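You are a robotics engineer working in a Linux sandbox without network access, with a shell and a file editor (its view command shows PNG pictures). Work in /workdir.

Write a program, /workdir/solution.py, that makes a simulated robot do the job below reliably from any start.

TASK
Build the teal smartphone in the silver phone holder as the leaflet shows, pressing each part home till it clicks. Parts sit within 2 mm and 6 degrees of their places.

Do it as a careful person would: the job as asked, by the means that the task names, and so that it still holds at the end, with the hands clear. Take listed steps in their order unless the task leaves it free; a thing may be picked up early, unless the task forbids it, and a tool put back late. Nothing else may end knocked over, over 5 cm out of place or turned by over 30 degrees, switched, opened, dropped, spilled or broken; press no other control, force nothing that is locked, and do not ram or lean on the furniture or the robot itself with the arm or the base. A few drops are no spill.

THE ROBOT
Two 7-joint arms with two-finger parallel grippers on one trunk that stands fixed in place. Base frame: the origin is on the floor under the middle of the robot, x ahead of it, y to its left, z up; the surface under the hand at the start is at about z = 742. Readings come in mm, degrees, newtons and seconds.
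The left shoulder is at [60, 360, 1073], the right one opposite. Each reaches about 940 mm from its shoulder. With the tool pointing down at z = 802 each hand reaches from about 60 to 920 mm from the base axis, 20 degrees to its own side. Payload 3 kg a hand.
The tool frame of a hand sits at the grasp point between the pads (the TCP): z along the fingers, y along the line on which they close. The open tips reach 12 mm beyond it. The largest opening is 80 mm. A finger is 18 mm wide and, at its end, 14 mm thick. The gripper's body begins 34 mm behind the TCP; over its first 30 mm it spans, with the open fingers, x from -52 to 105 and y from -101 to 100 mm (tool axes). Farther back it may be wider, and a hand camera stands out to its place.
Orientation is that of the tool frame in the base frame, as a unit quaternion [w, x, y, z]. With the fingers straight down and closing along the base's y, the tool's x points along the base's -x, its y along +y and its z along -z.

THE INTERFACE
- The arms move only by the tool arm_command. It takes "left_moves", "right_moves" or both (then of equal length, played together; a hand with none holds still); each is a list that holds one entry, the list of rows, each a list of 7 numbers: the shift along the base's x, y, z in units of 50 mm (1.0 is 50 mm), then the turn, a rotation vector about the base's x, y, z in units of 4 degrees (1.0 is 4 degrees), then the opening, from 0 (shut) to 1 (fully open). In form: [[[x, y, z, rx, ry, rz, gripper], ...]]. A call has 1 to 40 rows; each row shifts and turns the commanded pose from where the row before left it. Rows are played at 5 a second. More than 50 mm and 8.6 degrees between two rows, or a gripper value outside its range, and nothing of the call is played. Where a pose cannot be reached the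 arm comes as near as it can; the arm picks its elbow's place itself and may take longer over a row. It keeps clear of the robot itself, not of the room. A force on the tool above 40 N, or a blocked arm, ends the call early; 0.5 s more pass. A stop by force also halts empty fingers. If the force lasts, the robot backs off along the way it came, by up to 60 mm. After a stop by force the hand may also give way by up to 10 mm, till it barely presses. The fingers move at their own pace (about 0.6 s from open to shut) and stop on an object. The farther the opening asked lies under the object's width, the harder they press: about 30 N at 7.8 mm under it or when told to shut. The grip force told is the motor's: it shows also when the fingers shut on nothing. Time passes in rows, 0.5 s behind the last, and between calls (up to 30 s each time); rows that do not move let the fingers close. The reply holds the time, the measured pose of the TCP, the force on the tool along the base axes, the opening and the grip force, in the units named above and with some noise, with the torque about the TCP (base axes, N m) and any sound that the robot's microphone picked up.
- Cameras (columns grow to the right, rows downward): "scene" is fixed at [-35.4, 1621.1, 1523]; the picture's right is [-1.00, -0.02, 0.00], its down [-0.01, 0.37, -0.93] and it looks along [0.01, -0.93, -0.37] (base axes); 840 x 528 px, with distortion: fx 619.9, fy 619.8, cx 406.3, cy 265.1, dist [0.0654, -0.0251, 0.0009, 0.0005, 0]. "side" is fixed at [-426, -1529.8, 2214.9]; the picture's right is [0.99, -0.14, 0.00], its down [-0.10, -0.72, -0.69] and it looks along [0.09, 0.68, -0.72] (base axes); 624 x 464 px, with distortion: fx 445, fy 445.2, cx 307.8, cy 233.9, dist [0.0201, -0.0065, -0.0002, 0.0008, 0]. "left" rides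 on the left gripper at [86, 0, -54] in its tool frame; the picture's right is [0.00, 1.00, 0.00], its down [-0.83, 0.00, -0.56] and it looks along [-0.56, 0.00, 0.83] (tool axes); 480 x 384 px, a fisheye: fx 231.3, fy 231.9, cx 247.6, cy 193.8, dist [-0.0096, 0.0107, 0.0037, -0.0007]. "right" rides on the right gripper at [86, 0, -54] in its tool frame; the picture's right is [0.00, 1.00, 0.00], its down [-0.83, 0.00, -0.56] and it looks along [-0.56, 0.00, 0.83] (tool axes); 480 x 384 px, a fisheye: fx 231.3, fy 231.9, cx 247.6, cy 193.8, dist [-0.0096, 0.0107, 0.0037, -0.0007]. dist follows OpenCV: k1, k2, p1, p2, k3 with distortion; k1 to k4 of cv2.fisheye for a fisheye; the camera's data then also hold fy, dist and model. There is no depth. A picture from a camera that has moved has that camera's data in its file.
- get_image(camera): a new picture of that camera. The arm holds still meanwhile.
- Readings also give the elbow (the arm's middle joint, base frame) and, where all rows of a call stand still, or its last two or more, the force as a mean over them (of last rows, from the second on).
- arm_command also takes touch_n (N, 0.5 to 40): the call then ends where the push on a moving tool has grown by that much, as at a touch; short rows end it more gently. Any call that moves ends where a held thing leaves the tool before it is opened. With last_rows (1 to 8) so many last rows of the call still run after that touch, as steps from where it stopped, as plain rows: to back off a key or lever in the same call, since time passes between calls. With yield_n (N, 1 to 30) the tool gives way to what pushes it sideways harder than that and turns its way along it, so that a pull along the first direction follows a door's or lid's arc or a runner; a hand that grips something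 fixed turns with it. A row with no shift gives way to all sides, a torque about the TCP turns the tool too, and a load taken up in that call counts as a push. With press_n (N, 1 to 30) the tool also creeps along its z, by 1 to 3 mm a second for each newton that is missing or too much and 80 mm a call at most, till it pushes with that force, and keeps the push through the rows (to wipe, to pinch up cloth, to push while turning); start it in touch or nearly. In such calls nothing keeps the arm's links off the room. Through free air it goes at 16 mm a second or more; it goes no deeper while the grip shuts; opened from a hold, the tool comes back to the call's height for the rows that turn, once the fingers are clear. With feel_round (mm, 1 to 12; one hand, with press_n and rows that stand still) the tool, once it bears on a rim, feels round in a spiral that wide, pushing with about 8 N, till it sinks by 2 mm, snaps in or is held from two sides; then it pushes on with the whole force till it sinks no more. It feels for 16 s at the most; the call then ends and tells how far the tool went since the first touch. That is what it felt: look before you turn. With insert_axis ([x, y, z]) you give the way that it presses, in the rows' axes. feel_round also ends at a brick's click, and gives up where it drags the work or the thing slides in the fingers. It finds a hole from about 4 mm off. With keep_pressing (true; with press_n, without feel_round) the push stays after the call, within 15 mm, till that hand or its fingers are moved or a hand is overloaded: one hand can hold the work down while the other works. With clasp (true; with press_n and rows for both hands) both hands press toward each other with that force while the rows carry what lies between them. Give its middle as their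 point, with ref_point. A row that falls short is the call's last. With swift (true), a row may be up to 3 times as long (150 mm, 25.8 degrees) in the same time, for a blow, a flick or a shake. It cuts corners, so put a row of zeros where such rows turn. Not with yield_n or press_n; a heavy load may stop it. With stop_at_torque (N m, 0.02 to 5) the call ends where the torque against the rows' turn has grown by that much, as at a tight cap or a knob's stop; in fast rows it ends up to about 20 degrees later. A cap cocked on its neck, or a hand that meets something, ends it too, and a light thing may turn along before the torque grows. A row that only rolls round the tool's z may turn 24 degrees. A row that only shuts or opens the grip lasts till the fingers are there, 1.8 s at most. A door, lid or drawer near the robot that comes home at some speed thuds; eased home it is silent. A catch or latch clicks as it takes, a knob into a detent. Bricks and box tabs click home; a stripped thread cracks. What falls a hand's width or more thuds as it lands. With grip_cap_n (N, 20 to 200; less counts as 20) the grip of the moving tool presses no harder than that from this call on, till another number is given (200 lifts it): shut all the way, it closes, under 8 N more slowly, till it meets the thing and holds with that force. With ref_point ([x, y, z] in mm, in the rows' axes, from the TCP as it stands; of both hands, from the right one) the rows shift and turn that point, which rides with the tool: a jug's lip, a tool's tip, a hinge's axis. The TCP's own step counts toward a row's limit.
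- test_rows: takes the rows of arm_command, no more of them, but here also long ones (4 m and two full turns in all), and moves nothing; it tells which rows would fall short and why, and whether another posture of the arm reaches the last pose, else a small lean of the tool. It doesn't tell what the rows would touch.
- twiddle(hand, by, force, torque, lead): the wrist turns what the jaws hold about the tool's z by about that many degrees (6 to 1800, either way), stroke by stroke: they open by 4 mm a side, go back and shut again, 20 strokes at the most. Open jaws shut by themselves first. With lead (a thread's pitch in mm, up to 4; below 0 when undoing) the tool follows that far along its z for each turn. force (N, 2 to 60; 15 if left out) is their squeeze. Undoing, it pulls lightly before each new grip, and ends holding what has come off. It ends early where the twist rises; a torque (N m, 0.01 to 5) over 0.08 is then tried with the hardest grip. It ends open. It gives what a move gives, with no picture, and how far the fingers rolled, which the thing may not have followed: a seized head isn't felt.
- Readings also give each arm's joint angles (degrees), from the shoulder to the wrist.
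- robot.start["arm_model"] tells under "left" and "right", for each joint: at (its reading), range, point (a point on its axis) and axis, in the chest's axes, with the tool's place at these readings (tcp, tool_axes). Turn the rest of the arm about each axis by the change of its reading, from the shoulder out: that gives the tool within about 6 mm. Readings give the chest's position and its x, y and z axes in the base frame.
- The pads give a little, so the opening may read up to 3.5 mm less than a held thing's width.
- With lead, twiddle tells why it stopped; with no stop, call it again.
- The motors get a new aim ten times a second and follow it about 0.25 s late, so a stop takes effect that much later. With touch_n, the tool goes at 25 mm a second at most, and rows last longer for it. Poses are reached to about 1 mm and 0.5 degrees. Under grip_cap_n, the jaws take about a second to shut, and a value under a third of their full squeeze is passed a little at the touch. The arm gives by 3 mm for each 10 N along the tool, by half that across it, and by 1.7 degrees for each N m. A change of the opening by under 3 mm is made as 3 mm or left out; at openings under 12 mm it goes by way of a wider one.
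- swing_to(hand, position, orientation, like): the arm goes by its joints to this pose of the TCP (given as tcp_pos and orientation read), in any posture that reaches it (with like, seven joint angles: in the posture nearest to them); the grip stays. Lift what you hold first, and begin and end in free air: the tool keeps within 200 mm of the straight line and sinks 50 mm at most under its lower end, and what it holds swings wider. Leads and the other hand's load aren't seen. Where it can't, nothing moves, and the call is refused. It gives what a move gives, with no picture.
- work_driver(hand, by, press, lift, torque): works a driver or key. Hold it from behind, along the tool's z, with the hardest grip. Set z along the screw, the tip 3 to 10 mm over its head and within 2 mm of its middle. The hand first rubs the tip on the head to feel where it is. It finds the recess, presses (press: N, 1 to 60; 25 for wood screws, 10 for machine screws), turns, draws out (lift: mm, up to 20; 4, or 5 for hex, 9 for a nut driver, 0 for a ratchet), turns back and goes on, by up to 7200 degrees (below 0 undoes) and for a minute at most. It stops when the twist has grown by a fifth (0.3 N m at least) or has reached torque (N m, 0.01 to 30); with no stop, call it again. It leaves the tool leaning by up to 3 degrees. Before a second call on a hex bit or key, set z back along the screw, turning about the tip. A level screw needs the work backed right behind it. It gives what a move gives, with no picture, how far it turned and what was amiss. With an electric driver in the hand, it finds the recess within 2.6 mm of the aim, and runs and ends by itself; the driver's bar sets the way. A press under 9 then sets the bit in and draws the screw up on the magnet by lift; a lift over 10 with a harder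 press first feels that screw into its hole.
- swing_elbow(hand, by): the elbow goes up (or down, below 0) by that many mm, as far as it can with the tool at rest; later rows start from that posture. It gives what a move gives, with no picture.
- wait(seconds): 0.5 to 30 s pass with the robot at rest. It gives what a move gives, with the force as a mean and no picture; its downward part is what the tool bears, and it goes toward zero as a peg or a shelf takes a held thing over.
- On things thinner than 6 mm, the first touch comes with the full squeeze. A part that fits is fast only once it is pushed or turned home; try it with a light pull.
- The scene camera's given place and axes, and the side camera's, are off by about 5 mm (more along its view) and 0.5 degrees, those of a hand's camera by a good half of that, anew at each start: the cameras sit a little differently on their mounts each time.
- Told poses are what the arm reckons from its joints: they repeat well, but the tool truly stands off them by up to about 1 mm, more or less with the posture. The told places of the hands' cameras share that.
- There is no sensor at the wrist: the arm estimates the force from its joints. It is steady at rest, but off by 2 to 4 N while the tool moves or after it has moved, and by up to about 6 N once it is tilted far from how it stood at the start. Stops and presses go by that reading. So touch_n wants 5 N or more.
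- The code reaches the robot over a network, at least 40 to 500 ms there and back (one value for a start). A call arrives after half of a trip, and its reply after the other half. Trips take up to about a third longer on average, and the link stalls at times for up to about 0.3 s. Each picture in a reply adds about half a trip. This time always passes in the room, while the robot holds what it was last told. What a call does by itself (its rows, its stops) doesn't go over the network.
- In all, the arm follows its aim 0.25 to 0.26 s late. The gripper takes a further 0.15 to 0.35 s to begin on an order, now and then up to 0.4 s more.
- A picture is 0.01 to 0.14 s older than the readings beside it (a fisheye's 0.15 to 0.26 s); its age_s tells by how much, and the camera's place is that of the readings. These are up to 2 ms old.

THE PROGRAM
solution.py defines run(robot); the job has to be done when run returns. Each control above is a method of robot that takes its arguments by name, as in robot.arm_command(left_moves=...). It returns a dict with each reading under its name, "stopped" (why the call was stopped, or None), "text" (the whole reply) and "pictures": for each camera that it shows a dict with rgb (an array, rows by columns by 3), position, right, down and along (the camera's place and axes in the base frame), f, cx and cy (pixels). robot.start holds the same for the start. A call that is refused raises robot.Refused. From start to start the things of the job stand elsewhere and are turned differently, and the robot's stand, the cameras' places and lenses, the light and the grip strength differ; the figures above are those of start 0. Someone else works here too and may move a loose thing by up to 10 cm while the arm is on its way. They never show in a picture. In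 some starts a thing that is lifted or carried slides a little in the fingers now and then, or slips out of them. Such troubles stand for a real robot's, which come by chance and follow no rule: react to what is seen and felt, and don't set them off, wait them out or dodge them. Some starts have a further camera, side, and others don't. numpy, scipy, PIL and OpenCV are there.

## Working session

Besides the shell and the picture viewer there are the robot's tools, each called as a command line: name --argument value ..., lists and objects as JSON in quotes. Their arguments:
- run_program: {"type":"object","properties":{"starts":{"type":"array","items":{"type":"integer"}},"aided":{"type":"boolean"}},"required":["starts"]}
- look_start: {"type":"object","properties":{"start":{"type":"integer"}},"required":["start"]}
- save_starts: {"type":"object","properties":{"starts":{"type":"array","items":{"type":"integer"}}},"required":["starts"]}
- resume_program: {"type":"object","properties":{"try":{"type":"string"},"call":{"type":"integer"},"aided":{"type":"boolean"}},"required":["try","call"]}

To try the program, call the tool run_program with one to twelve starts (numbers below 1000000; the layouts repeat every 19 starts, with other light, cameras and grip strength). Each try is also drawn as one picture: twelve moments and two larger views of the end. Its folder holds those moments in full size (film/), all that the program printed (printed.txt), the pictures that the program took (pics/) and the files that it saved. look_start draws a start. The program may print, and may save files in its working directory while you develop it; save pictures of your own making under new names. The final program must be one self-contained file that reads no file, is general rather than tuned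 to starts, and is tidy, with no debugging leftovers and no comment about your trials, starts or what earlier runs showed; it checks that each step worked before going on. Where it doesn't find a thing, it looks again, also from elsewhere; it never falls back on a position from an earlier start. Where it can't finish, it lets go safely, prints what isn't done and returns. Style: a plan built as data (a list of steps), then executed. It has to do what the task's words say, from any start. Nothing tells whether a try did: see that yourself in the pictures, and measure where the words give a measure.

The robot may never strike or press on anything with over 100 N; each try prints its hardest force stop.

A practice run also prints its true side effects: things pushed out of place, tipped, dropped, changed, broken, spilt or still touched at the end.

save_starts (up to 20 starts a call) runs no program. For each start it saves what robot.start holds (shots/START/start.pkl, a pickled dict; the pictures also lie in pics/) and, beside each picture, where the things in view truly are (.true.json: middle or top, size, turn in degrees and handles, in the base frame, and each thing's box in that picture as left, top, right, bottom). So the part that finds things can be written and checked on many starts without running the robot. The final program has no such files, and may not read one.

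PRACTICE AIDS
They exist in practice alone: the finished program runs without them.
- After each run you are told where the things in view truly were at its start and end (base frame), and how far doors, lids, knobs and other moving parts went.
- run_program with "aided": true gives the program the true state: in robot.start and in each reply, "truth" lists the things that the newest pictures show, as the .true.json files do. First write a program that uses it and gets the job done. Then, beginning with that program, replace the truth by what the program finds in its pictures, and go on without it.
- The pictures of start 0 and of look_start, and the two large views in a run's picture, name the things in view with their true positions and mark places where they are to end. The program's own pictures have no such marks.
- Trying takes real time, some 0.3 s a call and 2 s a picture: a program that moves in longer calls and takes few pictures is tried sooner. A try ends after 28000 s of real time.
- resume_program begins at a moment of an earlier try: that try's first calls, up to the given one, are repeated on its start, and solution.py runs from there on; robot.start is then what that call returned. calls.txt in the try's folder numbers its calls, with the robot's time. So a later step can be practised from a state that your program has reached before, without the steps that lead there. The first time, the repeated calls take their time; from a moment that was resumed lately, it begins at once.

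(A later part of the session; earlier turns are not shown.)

```bash
cd /workdir/dev; cat src/h_builder.py
```

```text
# ---------------------------------------------------------------- doing the job

ROUNDS_A_STEP = 14
LIGHT_PRESS, FIRM_PRESS = 8.0, 29.0
SOFT_SQUEEZE, LEAST_SQUEEZE = 4.5, 9.0
SLIDE_PIXELS = 2


class Builder:
    """Carries out the plan's steps with whichever hand suits, one hand at a time."""

    def __init__(self, robot):
        self.sounds = Counter()
        self.hands = [Hand(robot, name, self.sounds) for name in ("left", "right")]
        self.bench, self.planner, self.hand = None, None, None

    # Moving

    def use(self, hand):
        if hand is not self.hand:
            self.park()
        self.hand = hand

    def park(self):
        if self.hand:
            cramped = self.hand.cramped()
            self.travel(pose(380, self.hand.side * 580, SURVEY + 80))
            if cramped or self.hand.cramped():
                self.hand.unwind()
        self.hand = None

    def travel(self, target, opening=None):
        hand = self.hand
        hand.move(*self.planner.way(hand, target), opening=opening, stride=20 if hand.load else 40, still=2)
        hand.raise_elbow()
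        if target[2, 3] < HOVER:
            hand.move(target, stride=10, touch_n=SAFE_TOUCH)

    def rise(self):
        self.hand.move(at_height(self.hand.aim, max(HOVER, self.hand.pose[2, 3])), stride=12)

    def look_from(self, station):
        self.travel(self.planner.station(self.hand, station), FULL_OPENING)
        return self.hand.look()

    # Getting to know the bench

    def overview(self):
        """Finds the holder and the leaflet from high up."""
        views = []
        for hand in self.hands:
            lifted, high = (at_height(hand.aim, max(height, hand.aim[2, 3])) for height in (HOVER, OVERVIEW))
            hand.move(lifted, hand.within_reach(high), opening=FULL_OPENING, late=2)
        for stations in (((450, 200), (620, 200)), ((540, 320), (680, 320), (540, 150))):
            for hand in self.hands:
                own = []
                for x, y in stations:
                    hand.move(pose(x, hand.side * y, OVERVIEW), still=2)
                    own.append(hand.look())
                tint = mat_tint(own)
                hand.tint = hand.tint * tint
                for view in own:
                    view.rgb *= tint
                views += own
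            holder = find_holder(views)
            if holder.merit > LEAST_MERIT:
                holder = Thing(HOLDER, holder.pose)
                return Bench(holder, Thing(LEAFLET, find_leaflet(views, holder).pose))
        raise Setback("the holder was not found")

    def calibrate_camera(self):
        """Looks at the holder from all sides to learn how the hand's camera truly sits."""
        hand, (x, y) = self.hand, self.bench.holder.pose[:2, 3]
        stations = ((130, 135), (85, 135), (85, 55), (85, -35), (85, -125), (130, -125))
        views = [self.look_from(hand.posed(x, y, TABLE + height, wrist)) for height, wrist in stations]
        correction, self.bench.holder.pose = calibrate(views, self.bench.holder)
        hand.correction = hand.correction @ correction

    def calibrate_height(self):
        """Learns at which of its readings the fingertips meet the holder's pad, if the hand gets there."""
        pads = [self.bench.holder.pose @ pose(0, y, PAD_TOP, yaw) for y in (0, -35) for yaw in (0, 180)]
        costs = self.planner.hindrance(self.hand, pads, (0,), [], 0)
        if np.isfinite(costs.min()):
            pad = pads[costs.argmin()]
            self.travel(raised(pad, 8), 0)
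            height = self.hand.sink(raised(pad, -6)) - 6
            self.rise()
            self.hand.datum += np.clip(height, -2, 2)

    def survey(self, spots, height):
        """Views of the table from above those spots, each taken by the nearer hand."""
        views = []
        for hand in sorted(self.hands, key=lambda one: one is not self.hand):
            for spot in spots:
                if hand is min(self.hands, key=lambda one: one.stretch(pose(*spot))):
                    self.use(hand)
                    views.append(self.look_from(pose(*spot, height)).without([self.bench.leaflet], 4))
        return views

    def survey_all(self, shift=(0, 0)):
        rows = [[(x, y) for x in (-130, 20, 160)[::(-1) ** row]] for row, y in enumerate(range(-360, 361, 180))]
        return self.survey(self.bench.holder.pose[:2, 3] + shift + np.concatenate(rows), SURVEY)

    def prepare(self):
        self.bench = self.overview()
        self.planner = Planner(self.bench)
        for self.hand in self.hands:
            self.park()
        for hand in self.hands:
            self.use(hand)
            self.calibrate_camera()
            self.calibrate_height()
        chart = self.bench.chart(self.survey_all(), TABLE + 9, 2.5)
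        self.bench.mat = chart.mat()
        for part in LARGE_PARTS:
            self.bench.seek(chart, part)
        self.bench.gather(chart.views)

    # Finding a part

    def examine(self, thing, step=None):
        """Looks at a loose thing from close by, with the hand that can best bring it to the step's seat,
        or else with the nearer one. Tells whether it is there."""
        def effort(hand):
            grip = self.planner.seating_grip(hand, thing, step) if step else None
            return cost_of(grip) - 1.5 * (hand is self.hand), hand.stretch(thing.pose)

        self.use(min(self.hands, key=effort))
        return self.bench.measure([self.look_from(station) for station in self.planner.close_stations(self.hand, thing)], thing)

    def search_round(self, part, frame):
        """Looks for a part in the neighbourhood of a frame, on the mat and on other things."""
        views = self.survey(frame[:2, 3] + [(-10, -60), (100, -60), (100, 60), (-10, 60)], CLOSE_SURVEY)
        if part.small:
            self.bench.gather(views)
        if self.bench.lacks(part):
            chart = Chart(views, pose(*frame[:2, 3], TABLE + 20), 260, 260, 1.0) if part.small else self.bench.chart(views, TABLE + 9, 2.5)
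            self.bench.seek(chart, part)

    def search_all(self, part, shift):
        """Looks for a part on the whole mat, where it may have been taken for another, and on the phone."""
        views = self.survey_all(shift)
        if part.small:
            self.bench.loose = [thing for thing in self.bench.loose if not thing.part.small or thing.pose[2, 3] > TABLE]
            self.bench.gather(views)
        if part.small and self.bench.lacks(part):
            self.search_round(part, pose(*shift / 2) @ self.bench.holder.pose)
        if self.bench.lacks(part):
            self.bench.seek(self.bench.chart(views, *((TABLE + 3, 1.5) if part.small else (TABLE + 9, 2.5))), part)

    def locate(self, step):
        """The step's part as it lies now, measured from close by."""
        shifts = [np.array([-45, -70]), np.array([45, 70])]
        for attempt in range(14):
            thing = self.bench.likeliest(step.part)
            if thing is None and not shifts:
                break
            if thing is None:
                self.bench.upset = step.part
                self.search_all(step.part, shifts.pop())
            elif self.examine(thing, step if thing.part is step.part else None):
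                if thing.part.name == step.part.name:
                    return thing
            elif attempt < 3 and self.bench.lacks(step.part):
                self.search_round(step.part, thing.pose)
        raise DeadEnd(f"the {step.part.name} was not found")

    # Handling a part

    def grasp(self, thing, grip):
        """Takes a thing. The fingers meet it softly, since a hard first touch flicks low parts away, and they
        feel for the table first where they have to go nearly down to it."""
        hand, target = self.hand, thing.pose @ grip.hold
        thing.fumbles.append(grip.hold)
        above = raised(target, thing.part.handle.top - grip.hold[2, 3] + 2.5)
        self.travel(raised(above, 3), grip.opening)
        hand.settle(above)
        tips = apply(target, finger_points(grip.opening))[:, 2].min() - TABLE
        if tips < 1 and thing.pose[2, 3] == TABLE:
            target = raised(target, min(hand.sink(raised(target, -tips - 4)) - 4, 1.2))
            hand.move(raised(hand.aim, 3), resync=0)
        if hand.sink(target) > 1:
            raise Setback("a finger landed on something")
        for more in np.arange(0, grip.play + 3, 3.2):
            hand.set_fingers(max(grip.width - SOFT_SQUEEZE - more, 0))
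            if hand.squeeze > LEAST_SQUEEZE:
                break
        if not thing.part.small:
            hand.set_fingers(0)
        if not hand.holds_something() or not -3.5 - grip.play < hand.width - grip.width < 0.8:
            hand.set_fingers(grip.opening)
            raise Setback("the fingers did not close on it squarely")
        hand.load, hand.grip, thing.fumbles = thing, grip, []

    def release(self, target):
        """Lowers the load till the hand is at the target or meets something, eases off and lets go."""
        hand = self.hand
        try:
            if hand.sink(target) > 0.2:
                hand.move(at_height(hand.aim, hand.pose[2, 3]), resync=0)
        finally:
            hand.load.pose = hand.pose @ inverse(hand.grip.hold)
            hand.load = None
            hand.set_fingers(max(hand.grip.width + RELEASE, NARROWEST))
        self.rise()

    def put_down(self):
        hand, thing = self.hand, self.hand.load
        spot = self.planner.free_spot(self.hands, hand)
        self.travel(raised(spot, 8))
        self.release(raised(spot, -4))
        thing.pose = at_height(levelled(thing.pose), TABLE)

    def set_aside(self, thing):
        grip = self.planner.any_grip(self.hand, thing)
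        if grip is None:
            thing.fumbles.clear()
            raise Setback(f"there is no way to grip the {thing.part.name}")
        self.grasp(thing, grip)
        self.rise()
        self.put_down()

    def roll_over(self, thing, grip):
        """Rolls an overturned thing onto its next face. The hand cannot turn it all the way, so it lets go
        just above the mat while it moves on, and the thing trips over its lower edge."""
        hand = self.hand
        self.grasp(thing, grip)
        self.rise()
        start, end = self.planner.rolling_sweep(hand)
        self.travel(raised(start, 12))
        hand.settle(start, 1.0)
        hand.load = None
        self.bench.loose.remove(thing)
        hand.move(end, opening=grip.width + 12, stride=46, late=1)
        self.rise()
        self.search_round(thing.part, hand.pose)

    def lay(self, step):
        """Carries the load to its seat, unless it slides in the fingers on the way, and lets go of it there."""
        def held():
            return Thing(step.part, hand.pose @ inverse(hand.grip.hold))

        def target():
            return raised(self.bench.seat(step), PROUD * step.snaps) @ hand.grip.landing @ hand.grip.hold @ pose(y=-aside)

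        hand = self.hand
        before, taken = hand.look(), held()
        seen = fit([before], [taken], (1.5, 1.5, FIXED, FIXED, FIXED, FIXED), self.bench.backdrop(hand.load), (1.0, 0.0)).pose
        aside = 0.7 * np.clip((seen - taken.pose)[:3, 3] @ hand.pose[:3, 1], -1.2, 1.2)
        self.rise()
        beside = [at_height(target(), HOVER) @ pose(y=side * 60 * (not step.part.small)) for side in (-1, 1)]
        self.travel(self.planner.station(hand, min(beside, key=hand.stretch)))
        after = hand.look()
        if slide(before, after, Thing(step.part, seen)) > SLIDE_PIXELS:
            raise Setback("it slid in the fingers")
        self.bench.sight_phone([after], held())
        self.travel(raised(target(), 9))
        hand.settle(raised(target(), 5), 0.15)
        self.release(target())

    def snaps(self):
        return self.sounds["snap"] - self.sounds["pop"]

    def press(self, step, thing):
        """Presses the part down on its seat. Tells whether it went home."""
        hand, before = self.hand, self.snaps()
        target, opening = self.planner.press_pose(hand, step, thing)
        self.travel(raised(target, 7), opening)
        hand.settle(raised(target, 3.5), 0.5)
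        height = hand.sink(raised(target, -3), FIRM_PRESS if step.snaps else LIGHT_PRESS, lambda: self.snaps() > before) - 3
        self.rise()
        return self.snaps() > before if step.snaps else height < 1

    def free_hand(self):
        """After a setback: puts down what the hand still holds, or looks for what it has lost."""
        hand, load = self.hand, self.hand and self.hand.load
        if load:
            hand.move(still=8, resync=0)
            hand.load = load if hand.holds_something() else None
        if hand and hand.pose[2, 3] < HOVER - 2:
            self.rise()
        if load and hand.load:
            self.put_down()
        elif load:
            self.bench.loose.remove(load)
            self.search_round(load.part, hand.pose)
        if self.hand and self.hand.cramped():
            self.park()

    def advance(self, step, may_press):
        """Does the next thing that the step needs. Tells whether the part is home, or None if it was only moved."""
        bench, thing = self.bench, self.locate(step)
        upright = thing.part is step.part
        if upright and may_press and bench.offset(step, thing) < IN_PLACE:
            return self.press(step, thing)
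        obstacles = bench.lying_on(thing, None) + bench.lying_on(bench.holder, thing)
        if obstacles:
            if self.examine(obstacles[0]):
                self.set_aside(obstacles[0])
            return None
        lies_flat = tilt_of(thing.pose) < 4 and bench.on_mat(thing)
        if upright and lies_flat and (grip := self.planner.seating_grip(self.hand, thing, step)):
            self.grasp(thing, grip)
            self.lay(step)
        elif not upright and lies_flat and (grip := self.planner.rolling_grip(self.hand, thing)):
            bench.upset = step.part
            self.roll_over(thing, grip)
        else:
            self.set_aside(thing)
        return None

    def do(self, step):
        before, home = self.snaps(), None
        for _ in range(ROUNDS_A_STEP):
            try:
                self.free_hand()
                home = self.advance(step, may_press=home is None)
                if home is False:
                    self.bench.upset = step.part
            except Setback as setback:
                print(f"{step.part.name}: {setback}; trying again")
                self.bench.upset = step.part
            if home or self.snaps() > before:
                self.bench.build(step)
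                return
        raise DeadEnd(f"the {step.part.name} did not go home")

    def finish(self):
        self.free_hand()
        self.park()


def insist(action, tries=3):
    for _ in range(tries):
        try:
            return action()
        except Setback as setback:
            print(f"{setback}; trying again")
    raise DeadEnd(f"could not {action.__name__}")


def run(robot):
    builder, steps = Builder(robot), build_plan()
    try:
        try:
            insist(builder.prepare)
            while steps:
                builder.do(steps[0])
                steps.pop(0)
        finally:
            insist(builder.finish)
    except (DeadEnd, robot.Refused) as trouble:
        print(f"Giving up: {trouble}")
    print("Not fitted: " + ", ".join(step.part.name for step in steps) if steps else "The phone is built.")
```

```bash
cd /workdir/dev; cat src/f_hand.py; cat tail_log.py; cat t36.py; cat t23.py | head -40
```

```text
# ---------------------------------------------------------------- the hands

TOOL = rigid(np.diag([-1.0, 1.0, -1.0]), (0, 0, 12.5))
FULL_OPENING, FINGER_HALF, FINGER_THICKNESS = 80.0, 9.0, 14.0
ARM_REACH, ARM_NEAREST, ARM_EASY, ARM_ACROSS = 775.0, 255.0, 300.0, 270.0
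WRIST_MIDDLE, WRIST_RANGE, WRIST_HEIGHT = -45.0, 150.0, 220.0
ROW_SHIFT, ROW_TURN, ROWS_A_CALL = 50.0, 4.0, 40
LONGEST_TURN = 8.0
CONTACT, SAFE_TOUCH = 4.0, 12.0
GIVE = 0.1
ELBOW_DRIFT, MOST_TWIST = 60.0, 70.0
BODY = np.r_[grid((-20, 20), np.linspace(-101, 101, 9), (46, 110)), grid((-32, 32), (-40, 0, 40), (46,)),
             grid((-106, -72, 53), (-18, 18), (56, 95)), grid((-55, 55), (-55, 55), (140, 200, 260))]


def finger_points(opening):
    """Points on the underside and the flanks of both fingers, in the hand's axes, for one opening or many."""
    tip = grid(np.linspace(-FINGER_HALF, FINGER_HALF, 7), np.linspace(0, FINGER_THICKNESS, 5), (0,))
    flank = grid((-10, 0, 10), (FINGER_THICKNESS,), (15,)) + np.linspace(0, 1, 3)[:, None, None] * (0, 14, 18)
    one = np.r_[tip, flank.reshape(-1, 3)] + np.multiply.outer(opening, [[0, 0.5, 0]])
    return np.concatenate([one, one * (1, -1, 1)], axis=-2)


class Setback(Exception):
    """A step went wrong in a way that looking again and retrying may mend."""


class DeadEnd(Exception):
    """The job cannot go on."""


class Hand:
    """One arm with its gripper and camera."""

    def __init__(self, robot, name, sounds):
        self.robot, self.name, self.sounds = robot, name, sounds
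        self.side = 1 if name == "left" else -1
        self.shoulder = np.array([60.0, self.side * 360.0])
        self.datum, self.correction, self.tint = 0.0, np.eye(4), np.ones(3)
        self.load, self.grip, self.stuck = None, None, False
        self.read(robot.start)
        self.easy_joints = self.joints
        self.aim, self.opening = self.pose, min(self.width, FULL_OPENING)

    def read(self, reply):
        tool = rigid(Rotation.from_quat(np.roll(reply[f"{self.name}_orientation"], -1)).as_matrix(), reply[f"{self.name}_tcp_pos"])
        self.pose = raised(tool @ inverse(TOOL), -self.datum)
        self.force, self.joints = np.array(reply[f"{self.name}_force"]), list(reply[f"{self.name}_joint angles"])
        self.width, self.squeeze = reply[f"{self.name}_grip_width"], reply[f"{self.name}_finger_force"]
        self.elbow = np.array(reply[f"{self.name}_elbow"])
        self.listen(reply)

    def listen(self, reply):
        self.sounds.update((reply.get("heard") or "").replace(",", " ").split())

    def bearing(self, frame):
        x, y = frame[:2, 3] - self.shoulder
        return np.degrees(np.arctan2(y, x))

    def wrist(self, frame):
        """How far the wrist's last joint stands from the middle of its range at that pose."""
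        return wrapped(self.side * (yaw_of(frame) - self.bearing(frame)) - WRIST_MIDDLE)

    def heading(self, frame):
        """The pose's yaw, counted the way round that the wrist can go."""
        return self.bearing(frame) + self.side * (self.wrist(frame) + WRIST_MIDDLE)

    def stretch(self, frame):
        return np.linalg.norm(apply(frame, [0, 0, WRIST_HEIGHT])[:2] - self.shoulder)

    def strain(self, frame):
        """Near 0 for a pose that is easily reached, infinite for one that is not reached."""
        stretch, wrist = self.stretch(frame), abs(self.wrist(frame))
        if not ARM_NEAREST < stretch < ARM_REACH or wrist > WRIST_RANGE or -self.side * frame[1, 3] > ARM_ACROSS:
            return np.inf
        return (stretch / ARM_REACH) ** 12 + (wrist / WRIST_RANGE) ** 4

    def within_reach(self, frame):
        """The frame, shifted towards the shoulder or away from it till the arm gets there at any height."""
        for _ in range(3):
            stretch = self.stretch(frame)
            frame = pose(*(frame[:2, 3] - self.shoulder) * (np.clip(stretch, ARM_EASY, ARM_REACH - 15) / stretch - 1)) @ frame
        return frame

    def posed(self, x, y, z, wrist):
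        """The upright pose at a point with the wrist that far from its middle."""
        return pose(x, y, z, self.bearing(pose(x, y)) + self.side * (WRIST_MIDDLE + wrist))

    def line(self, start, end, stride):
        """Poses a row apart on the straight way between two poses."""
        swing = self.heading(end) - self.heading(start)
        swung = nudged(start, np.r_[0, 0, 0, 0, 0, swing])
        rest = twist_between(swung, end)
        count = int(max(np.linalg.norm(rest[:3]) / stride, np.hypot(swing, np.linalg.norm(rest[3:])) / LONGEST_TURN)) + 1
        return [nudged(nudged(swung, share * rest), np.r_[0, 0, 0, 0, 0, (share - 1) * swing])
                for share in np.arange(1, count + 1) / count]

    def move(self, *waypoints, opening=None, stride=40.0, still=0, late=0, resync=0.3, **options):
        """Goes through the waypoints, with the new opening from so many rows late on. The arm gives a little, so the
        aim is kept apart from the measured pose; resync is the share of their difference that the next move makes up for."""
        before, self.opening = self.opening, self.opening if opening is None else min(opening, FULL_OPENING)
        poses = [self.aim]
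        for waypoint in waypoints:
            poses += self.line(poses[-1], waypoint, stride)
        poses += poses[-1:] * still
        units = np.repeat([ROW_SHIFT, ROW_TURN], 3)
        rows = [[*map(float, twist_between(a @ TOOL, b @ TOOL) / units), float((before if row < late else self.opening) / FULL_OPENING)]
                for row, (a, b) in enumerate(zip(poses, poses[1:]))]
        for first in range(0, len(rows), ROWS_A_CALL):
            reply = self.robot.arm_command(**{f"{self.name}_moves": [rows[first:first + ROWS_A_CALL]]}, **options)
            self.read(reply)
            if reply["stopped"]:
                self.aim = self.pose
                raise Setback(f"the {self.name} hand was stopped: {reply['stopped']}")
        miss = twist_between(poses[-1], self.pose)
        if resync and (np.linalg.norm(miss[:3]) > 6 or np.linalg.norm(miss[3:]) > 4):
            self.aim, self.stuck = self.pose, True
            raise Setback(f"the {self.name} hand fell short of its aim")
        self.aim = nudged(poses[-1], resync * miss)

    def settle(self, target, within=0.25):
        """Creeps up to a pose in free air, against the joints' friction."""
        for _ in range(5):
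            self.move(target, stride=12, resync=0.8)
            miss = twist_between(target, self.pose)
            if np.hypot(*miss[:2]) < within and abs(miss[2]) < 0.4:
                break

    def sink(self, target, force=CONTACT + 1, done=lambda: False):
        """Goes down in small steps till it is at the target, pushes with that force or is done. A load
        bends the arm, so each step also steers the hand back in line. Tells how far above the target it ended."""
        rest, push = self.force, np.zeros(3)
        for _ in range(40):
            miss = twist_between(self.pose, target)
            if miss[2] > -0.2 or push[2] > force or done():
                break
            step = 0.7 * miss * (1, 1, 0, 1, 1, 0)
            step[:2] += GIVE * push[:2] * (np.linalg.norm(push) > CONTACT)
            step[2] = -2.0 if push[2] > CONTACT else np.clip(miss[2], -1.2, -0.4)
            self.move(nudged(self.aim, step), stride=0.8, resync=0)
            push = self.force - rest
        return self.pose[2, 3] - target[2, 3]

    def set_fingers(self, opening, still=3):
        self.move(opening=opening, still=still, resync=0)

    def holds_something(self):
        return self.width > 2 and self.squeeze > 3

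    def raise_elbow(self):
        """Each move lets the elbow drift sideways a little, and the hand's readings hold best with it on top."""
        drift = apply(inverse(pose(*self.shoulder, 0, self.bearing(self.pose))), self.elbow)[1]
        if abs(drift) > ELBOW_DRIFT:
            with contextlib.suppress(self.robot.Refused):
                self.read(self.robot.swing_elbow(hand=self.name, by=200))

    def cramped(self):
        """Whether the arm has got into a posture that hinders it."""
        return self.stuck or abs(self.joints[2]) > MOST_TWIST

    def unwind(self):
        """Brings the arm back to an easy posture. The hand swings about meanwhile, so it must be in free air."""
        tool = raised(self.pose, self.datum) @ TOOL
        orientation = np.roll(Rotation.from_matrix(tool[:3, :3]).as_quat(), 1)
        with contextlib.suppress(self.robot.Refused):
            self.read(self.robot.swing_to(hand=self.name, position=tool[:3, 3].tolist(), orientation=orientation.tolist(),
                                          like=self.easy_joints))
        self.aim, self.stuck = self.pose, False

    def look(self):
        reply = self.robot.get_image(camera=self.name)
        self.listen(reply)
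        return View(reply["pictures"][self.name], self.pose, self.width, self.correction, self.tint)


import pickle,time,traceback; np.set_printoptions(suppress=True,linewidth=220)
EXTRA=True; LOG=[]; EV=[]; STATE={}; T0=time.time()
def sh(T): return np.r_[T[:3,3],yaw_of(T),tilt_of(T)].round(1).tolist()
def ev(*a): EV.append('%d '%len(LOG)+' '.join(str(x) for x in a))
def wrap(cls,name,after,before=None):
    f=getattr(cls,name)
    def g(self,*a,**k):
        b=before(self,*a,**k) if before else None
        try: r=f(self,*a,**k)
        except Setback as e:
            h=STATE['b'].hand; t=STATE.pop('trace',None)
            if getattr(e,'seen',0)==0: ev('  !',name,str(e)[:110],h and (sh(h.pose),h.width,STATE.get('lastw'),h.joints[2]),t and ' '.join('%.1f/%.0f'%(z,F[2]) for z,F,_,_ in t[-5:]) or ''); e.seen=1
            elif name in('grasp','lay','press','put_down'): ev('  ! in',name)
            raise
        after(self,r,b,*a,**k); return r
    setattr(cls,name,g)
def snap_bench():
    b=STATE['b'].bench
    return b and dict(holder=b.holder.pose,leaflet=b.leaflet.pose,mat=b.mat,built=[(t.part.name,t.pose) for t in b.built],loose=[(t.part.name,t.pose,{p.name:tuple(m) for p,m in t.merits.items()}) for t in b.loose])
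def _look(self):
    reply=self.robot.get_image(camera=self.name); self.listen(reply); c=dict(reply['pictures'][self.name])
    c['rgb']=cv2.imencode('.png',c['rgb'])[1]
    c.update(hand=self.name,H=self.pose,w=self.width,truth=reply.get('truth'),X=self.correction,tint=self.tint,bench=snap_bench(),step=STATE.get('step'),
             tag=traceback.extract_stack(limit=5)[-2].name+'/'+'/'.join(f.name for f in traceback.extract_stack(limit=5)[:-2]),load=self.load and (self.load.part.name,self.grip.hold,self.grip.landing),datum=self.datum,joints=self.joints)
    LOG.append(c); return View(reply['pictures'][self.name],self.pose,self.width,self.correction,self.tint)
Hand.look=_look
_read=Hand.read
def _rd(self,reply):
    _read(self,reply); STATE['clock']=reply.get('clock'); STATE['n']=STATE.get('n',0)+1
    if 'trace' in STATE: STATE['trace'].append((self.pose[2,3],self.force.copy(),reply.get('heard'),self.pose[:2,3]))
    elif reply.get('heard'): ev('  heard',reply['heard'])
Hand.read=_rd
def _sb(self,target,*a,**k): STATE['trace']=[]; return self.force.copy()
def _sa(self,r,f0,target,*a,**k):
    t=STATE.pop('trace'); ev('   sink',' '.join('%.1f/%.0f%s'%(z-target[2,3],F[2]-f0[2],h or '') for z,F,h,_ in t[-9:]),'xy',(self.pose-target)[:2,3].round(1),'F',(self.force-f0)[:2].round(0))
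wrap(Hand,'sink',_sa,_sb)
_judged=judged
def judged(*a,**k):
    r=_judged(*a,**k); STATE['j']=(STATE.get('j',[])+[round(r.merit,2)])[-3:]; return r
def _ma(self,r,b,views,thing):
    st=STATE['stepobj']; rel=inverse(self.seat(st))@thing.pose
    tr=[t for t in (LOG[-1]['truth'] or []) if t['name'].endswith(thing.part.name)]
    tr=min(tr,key=lambda t:np.hypot(*(t['centre'][:2]-thing.pose[:2,3]))) if tr else None
    ev('  measure',STATE['b'].hand.name,b,'>',thing.part.name,r,STATE.get('jm'),sh(thing.pose) if apart(rel,np.eye(4))>8 else ('SEAT',sh(rel),'off %.2f'%self.offset(st,thing)),tr and (tr['centre'][:2],tr['foot_top_z'][0],tr['yaw'],tr['tilt']) or '')
wrap(Bench,'measure',_ma,lambda s,v,t:t.part.name[:6])
def _gb(s,*a,**k): STATE['jm']=STATE.get('j'); return len(s.loose)
wrap(Bench,'gather',lambda s,r,n,*a,**k: len(s.loose)>n and ev('  gather',[(t.part.name[:6],*t.pose[:2,3].round().tolist(),round(float(t.merits[t.part].merit),2)) for t in s.loose[n:]]),_gb)
wrap(Bench,'seek',lambda s,r,n,c,p: ev('  seek',p.name,len(s.loose)>n and sh(s.loose[-1].pose),[(t['centre'][:2],t['foot_top_z'][0],t['yaw'],t['tilt']) for t in LOG[-1]['truth'] or [] if t['name'].endswith(p.name)]),lambda s,*a:len(s.loose))
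wrap(Bench,'sight_phone',lambda s,r,b,*a: ev('   phone',twist_between(b,s.holder.pose)[[0,1,5]].round(2),s.built and twist_between(s.holder.pose,s.built[0].pose)[[0,1,5]].round(2)),lambda s,*a:s.holder.pose)
wrap(Builder,'grasp',lambda s,r,b,t,g: ev('  held w',s.hand.width,s.hand.squeeze),lambda s,t,g: ev('  pick',t.part.name,'cost %.1f'%g.cost,'hold',sh(g.hold),'seatyaw',g.landing is not None and round(yaw_of(g.landing@g.hold)),round(g.width,1),round(g.opening,1)))
wrap(Hand,'unwind',lambda s,r,b: ev('  unwind',s.name,b,s.joints),lambda s:s.joints)
wrap(Hand,'holds_something',lambda s,r,b: (not r or STATE.pop('dbg',0)) and ev('  empty',s.width,s.squeeze))
_slide=slide
def slide(*a):
    r=_slide(*a)
    if r: ev('  slide',r)
    return r
wrap(Builder,'lay',lambda *a:None); wrap(Builder,'press',lambda *a:None); wrap(Hand,'settle',lambda *a:None); wrap(Hand,'set_fingers',lambda *a,**k:None)
wrap(Builder,'put_down',lambda s,r,b: ev('  put down',sh(s.hand.pose)))
wrap(Builder,'calibrate_height',lambda s,r,b: ev('datum',s.hand.name,round(s.hand.datum,2)))
wrap(Builder,'calibrate_camera',lambda s,r,b: ev('cal',s.hand.name,twist_between(np.eye(4),s.hand.correction).round(2),sh(s.bench.holder.pose),sh(s.bench.leaflet.pose)))
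wrap(Planner,'press_pose',lambda s,r,b,h,st,t: ev('  press',sh(inverse(s.bench.seat(st))@r[0]),r[1]))
wrap(Hand,'move',lambda *a,**k:None)
_sf=Hand.set_fingers
def sf(s,o,*a,**k):
    w=s.width; _sf(s,o,*a,**k)
    if 0<w<o-1: STATE['lastw']=w
Hand.set_fingers=sf
def _db(s,st): STATE['step']=st.part.name; STATE['stepobj']=st; ev('==',st.part.name,'t',STATE['clock'],'real %.0f'%(time.time()-T0),'n',STATE['n']); STATE['k']=len(LOG)
wrap(Builder,'do',lambda s,r,b,st: SUM.append('%s:%d'%(st.part.name[:4],len(LOG)-STATE['k'])),_db); SUM=[]
_init=Builder.__init__
def _in(self,robot): STATE['b']=self; _init(self,robot)
Builder.__init__=_in
_run=run
def run(robot):
    try: _run(robot)
    finally:
        print(' '.join(SUM),dict(STATE['b'].sounds),'t',STATE['clock'],'real %.0f cpu %.0f'%(time.time()-T0,time.process_time()))
        open('events.txt','w').write('\n'.join(EV)+'\n'); pickle.dump(LOG,open('log.pkl','wb'))
wrap(Planner,'rolling_sweep',lambda s,r,b,h: ev('  sweep',sh(r[0]),sh(r[1]),h.joints))
from t23 import *
class H(Hand):
    def __init__(s,name): s.name=name; s.side=1 if name=='left' else -1; s.shoulder=np.array([60.,s.side*360.])
def bench(b):
    B=Bench(Thing(HOLDER,b['holder']),Thing(LEAFLET,b['leaflet'])); B.mat=b['mat']; B.built=[Thing(PARTS[n],T) for n,T in b['built']]
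    B.loose=[Thing(PARTS[n],T) for n,T,m in b['loose']]; return B
if __name__=='__main__':
  for r in ('035_start21','035_start78','035_start97'):
    L=load2(r); B=bench(L[33]['bench']); t=[t for t in B.loose if t.part is RADIO_SHIELD][0]; h=H('right'); print(r,show(t.pose),show(B.leaflet.pose))
    rows=[]
    for lean in (-8,-16,-20,-24,-27,16,24,32,40,45):
        for yaw in np.arange(0,360,7.5):
            g=holds(t.part,[yaw],[0],[LOWEST_TIP],[lean])[0]; F=t.pose@g.hold
            rows.append((round(float(clearance([F],BODY,[B.leaflet])[0]),1),lean,round(yaw_of(F)),round(h.stretch(F)),round(h.wrist(F)),round(g.play,1),bites(t.part,g)))
    rows=[x for x in rows if x[3]<795 and abs(x[4])<155]; rows.sort(reverse=True)
    for x in rows[:12]: print('  ',x)
from lib import *
def load2(r):
    L=pickle.load(open(f'/workdir/runs/{r}/log.pkl','rb'))
    for c in L: c['rgb']=cv2.imdecode(c['rgb'],1)
    return L
PARTS['battery']=BATTERY
def things(b): return [Thing(HOLDER,b['holder'])]+[Thing(PARTS[n],T) for n,T in b['built']]+[Thing(PARTS[n],T) for n,T,m in b['loose'] if not PARTS[n].small]
if __name__=='__main__':
  for r in sys.argv[1:]:
    L=load2(r); print(r)
    for i,c in enumerate(L):
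        if not c['tag'].startswith('check_hold'): continue
        name,hold,landing=c['load']; part=PARTS[name]; out=[]
        for k in (i-1,i):
            d=L[k]; v=mv(d); held=Thing(part,d['H']@inverse(hold))
            bd=[t for t in things(d['bench']) if t.part is not part]
            f=fit([v],[held],(1.5,1.5,FIXED,FIXED,FIXED,FIXED),bd); g=fit([v],[held],(1.5,1.5,1.5,FIXED,FIXED,FIXED),bd)
            rel=lambda T:(inverse(d['H'])@T)[:3,3]-inverse(hold)[:3,3]
            tr=[t for t in d['truth'] if t['name'].endswith(name)]
            tr=min(tr,key=lambda t:np.hypot(*(t['centre'][:2]-held.pose[:2,3]))) if tr else None
            out+=['fit',rel(f.pose)[:2].round(1),'fz',rel(g.pose).round(1),'tr',tr and rel(pose(*tr['centre'][:2],tr['foot_top_z'][0])).round(1),'|']
        print('%3d %-6s %s tip %.1f'%(i,name[:6],c['hand'][0],hold[2,3]),*out)
```

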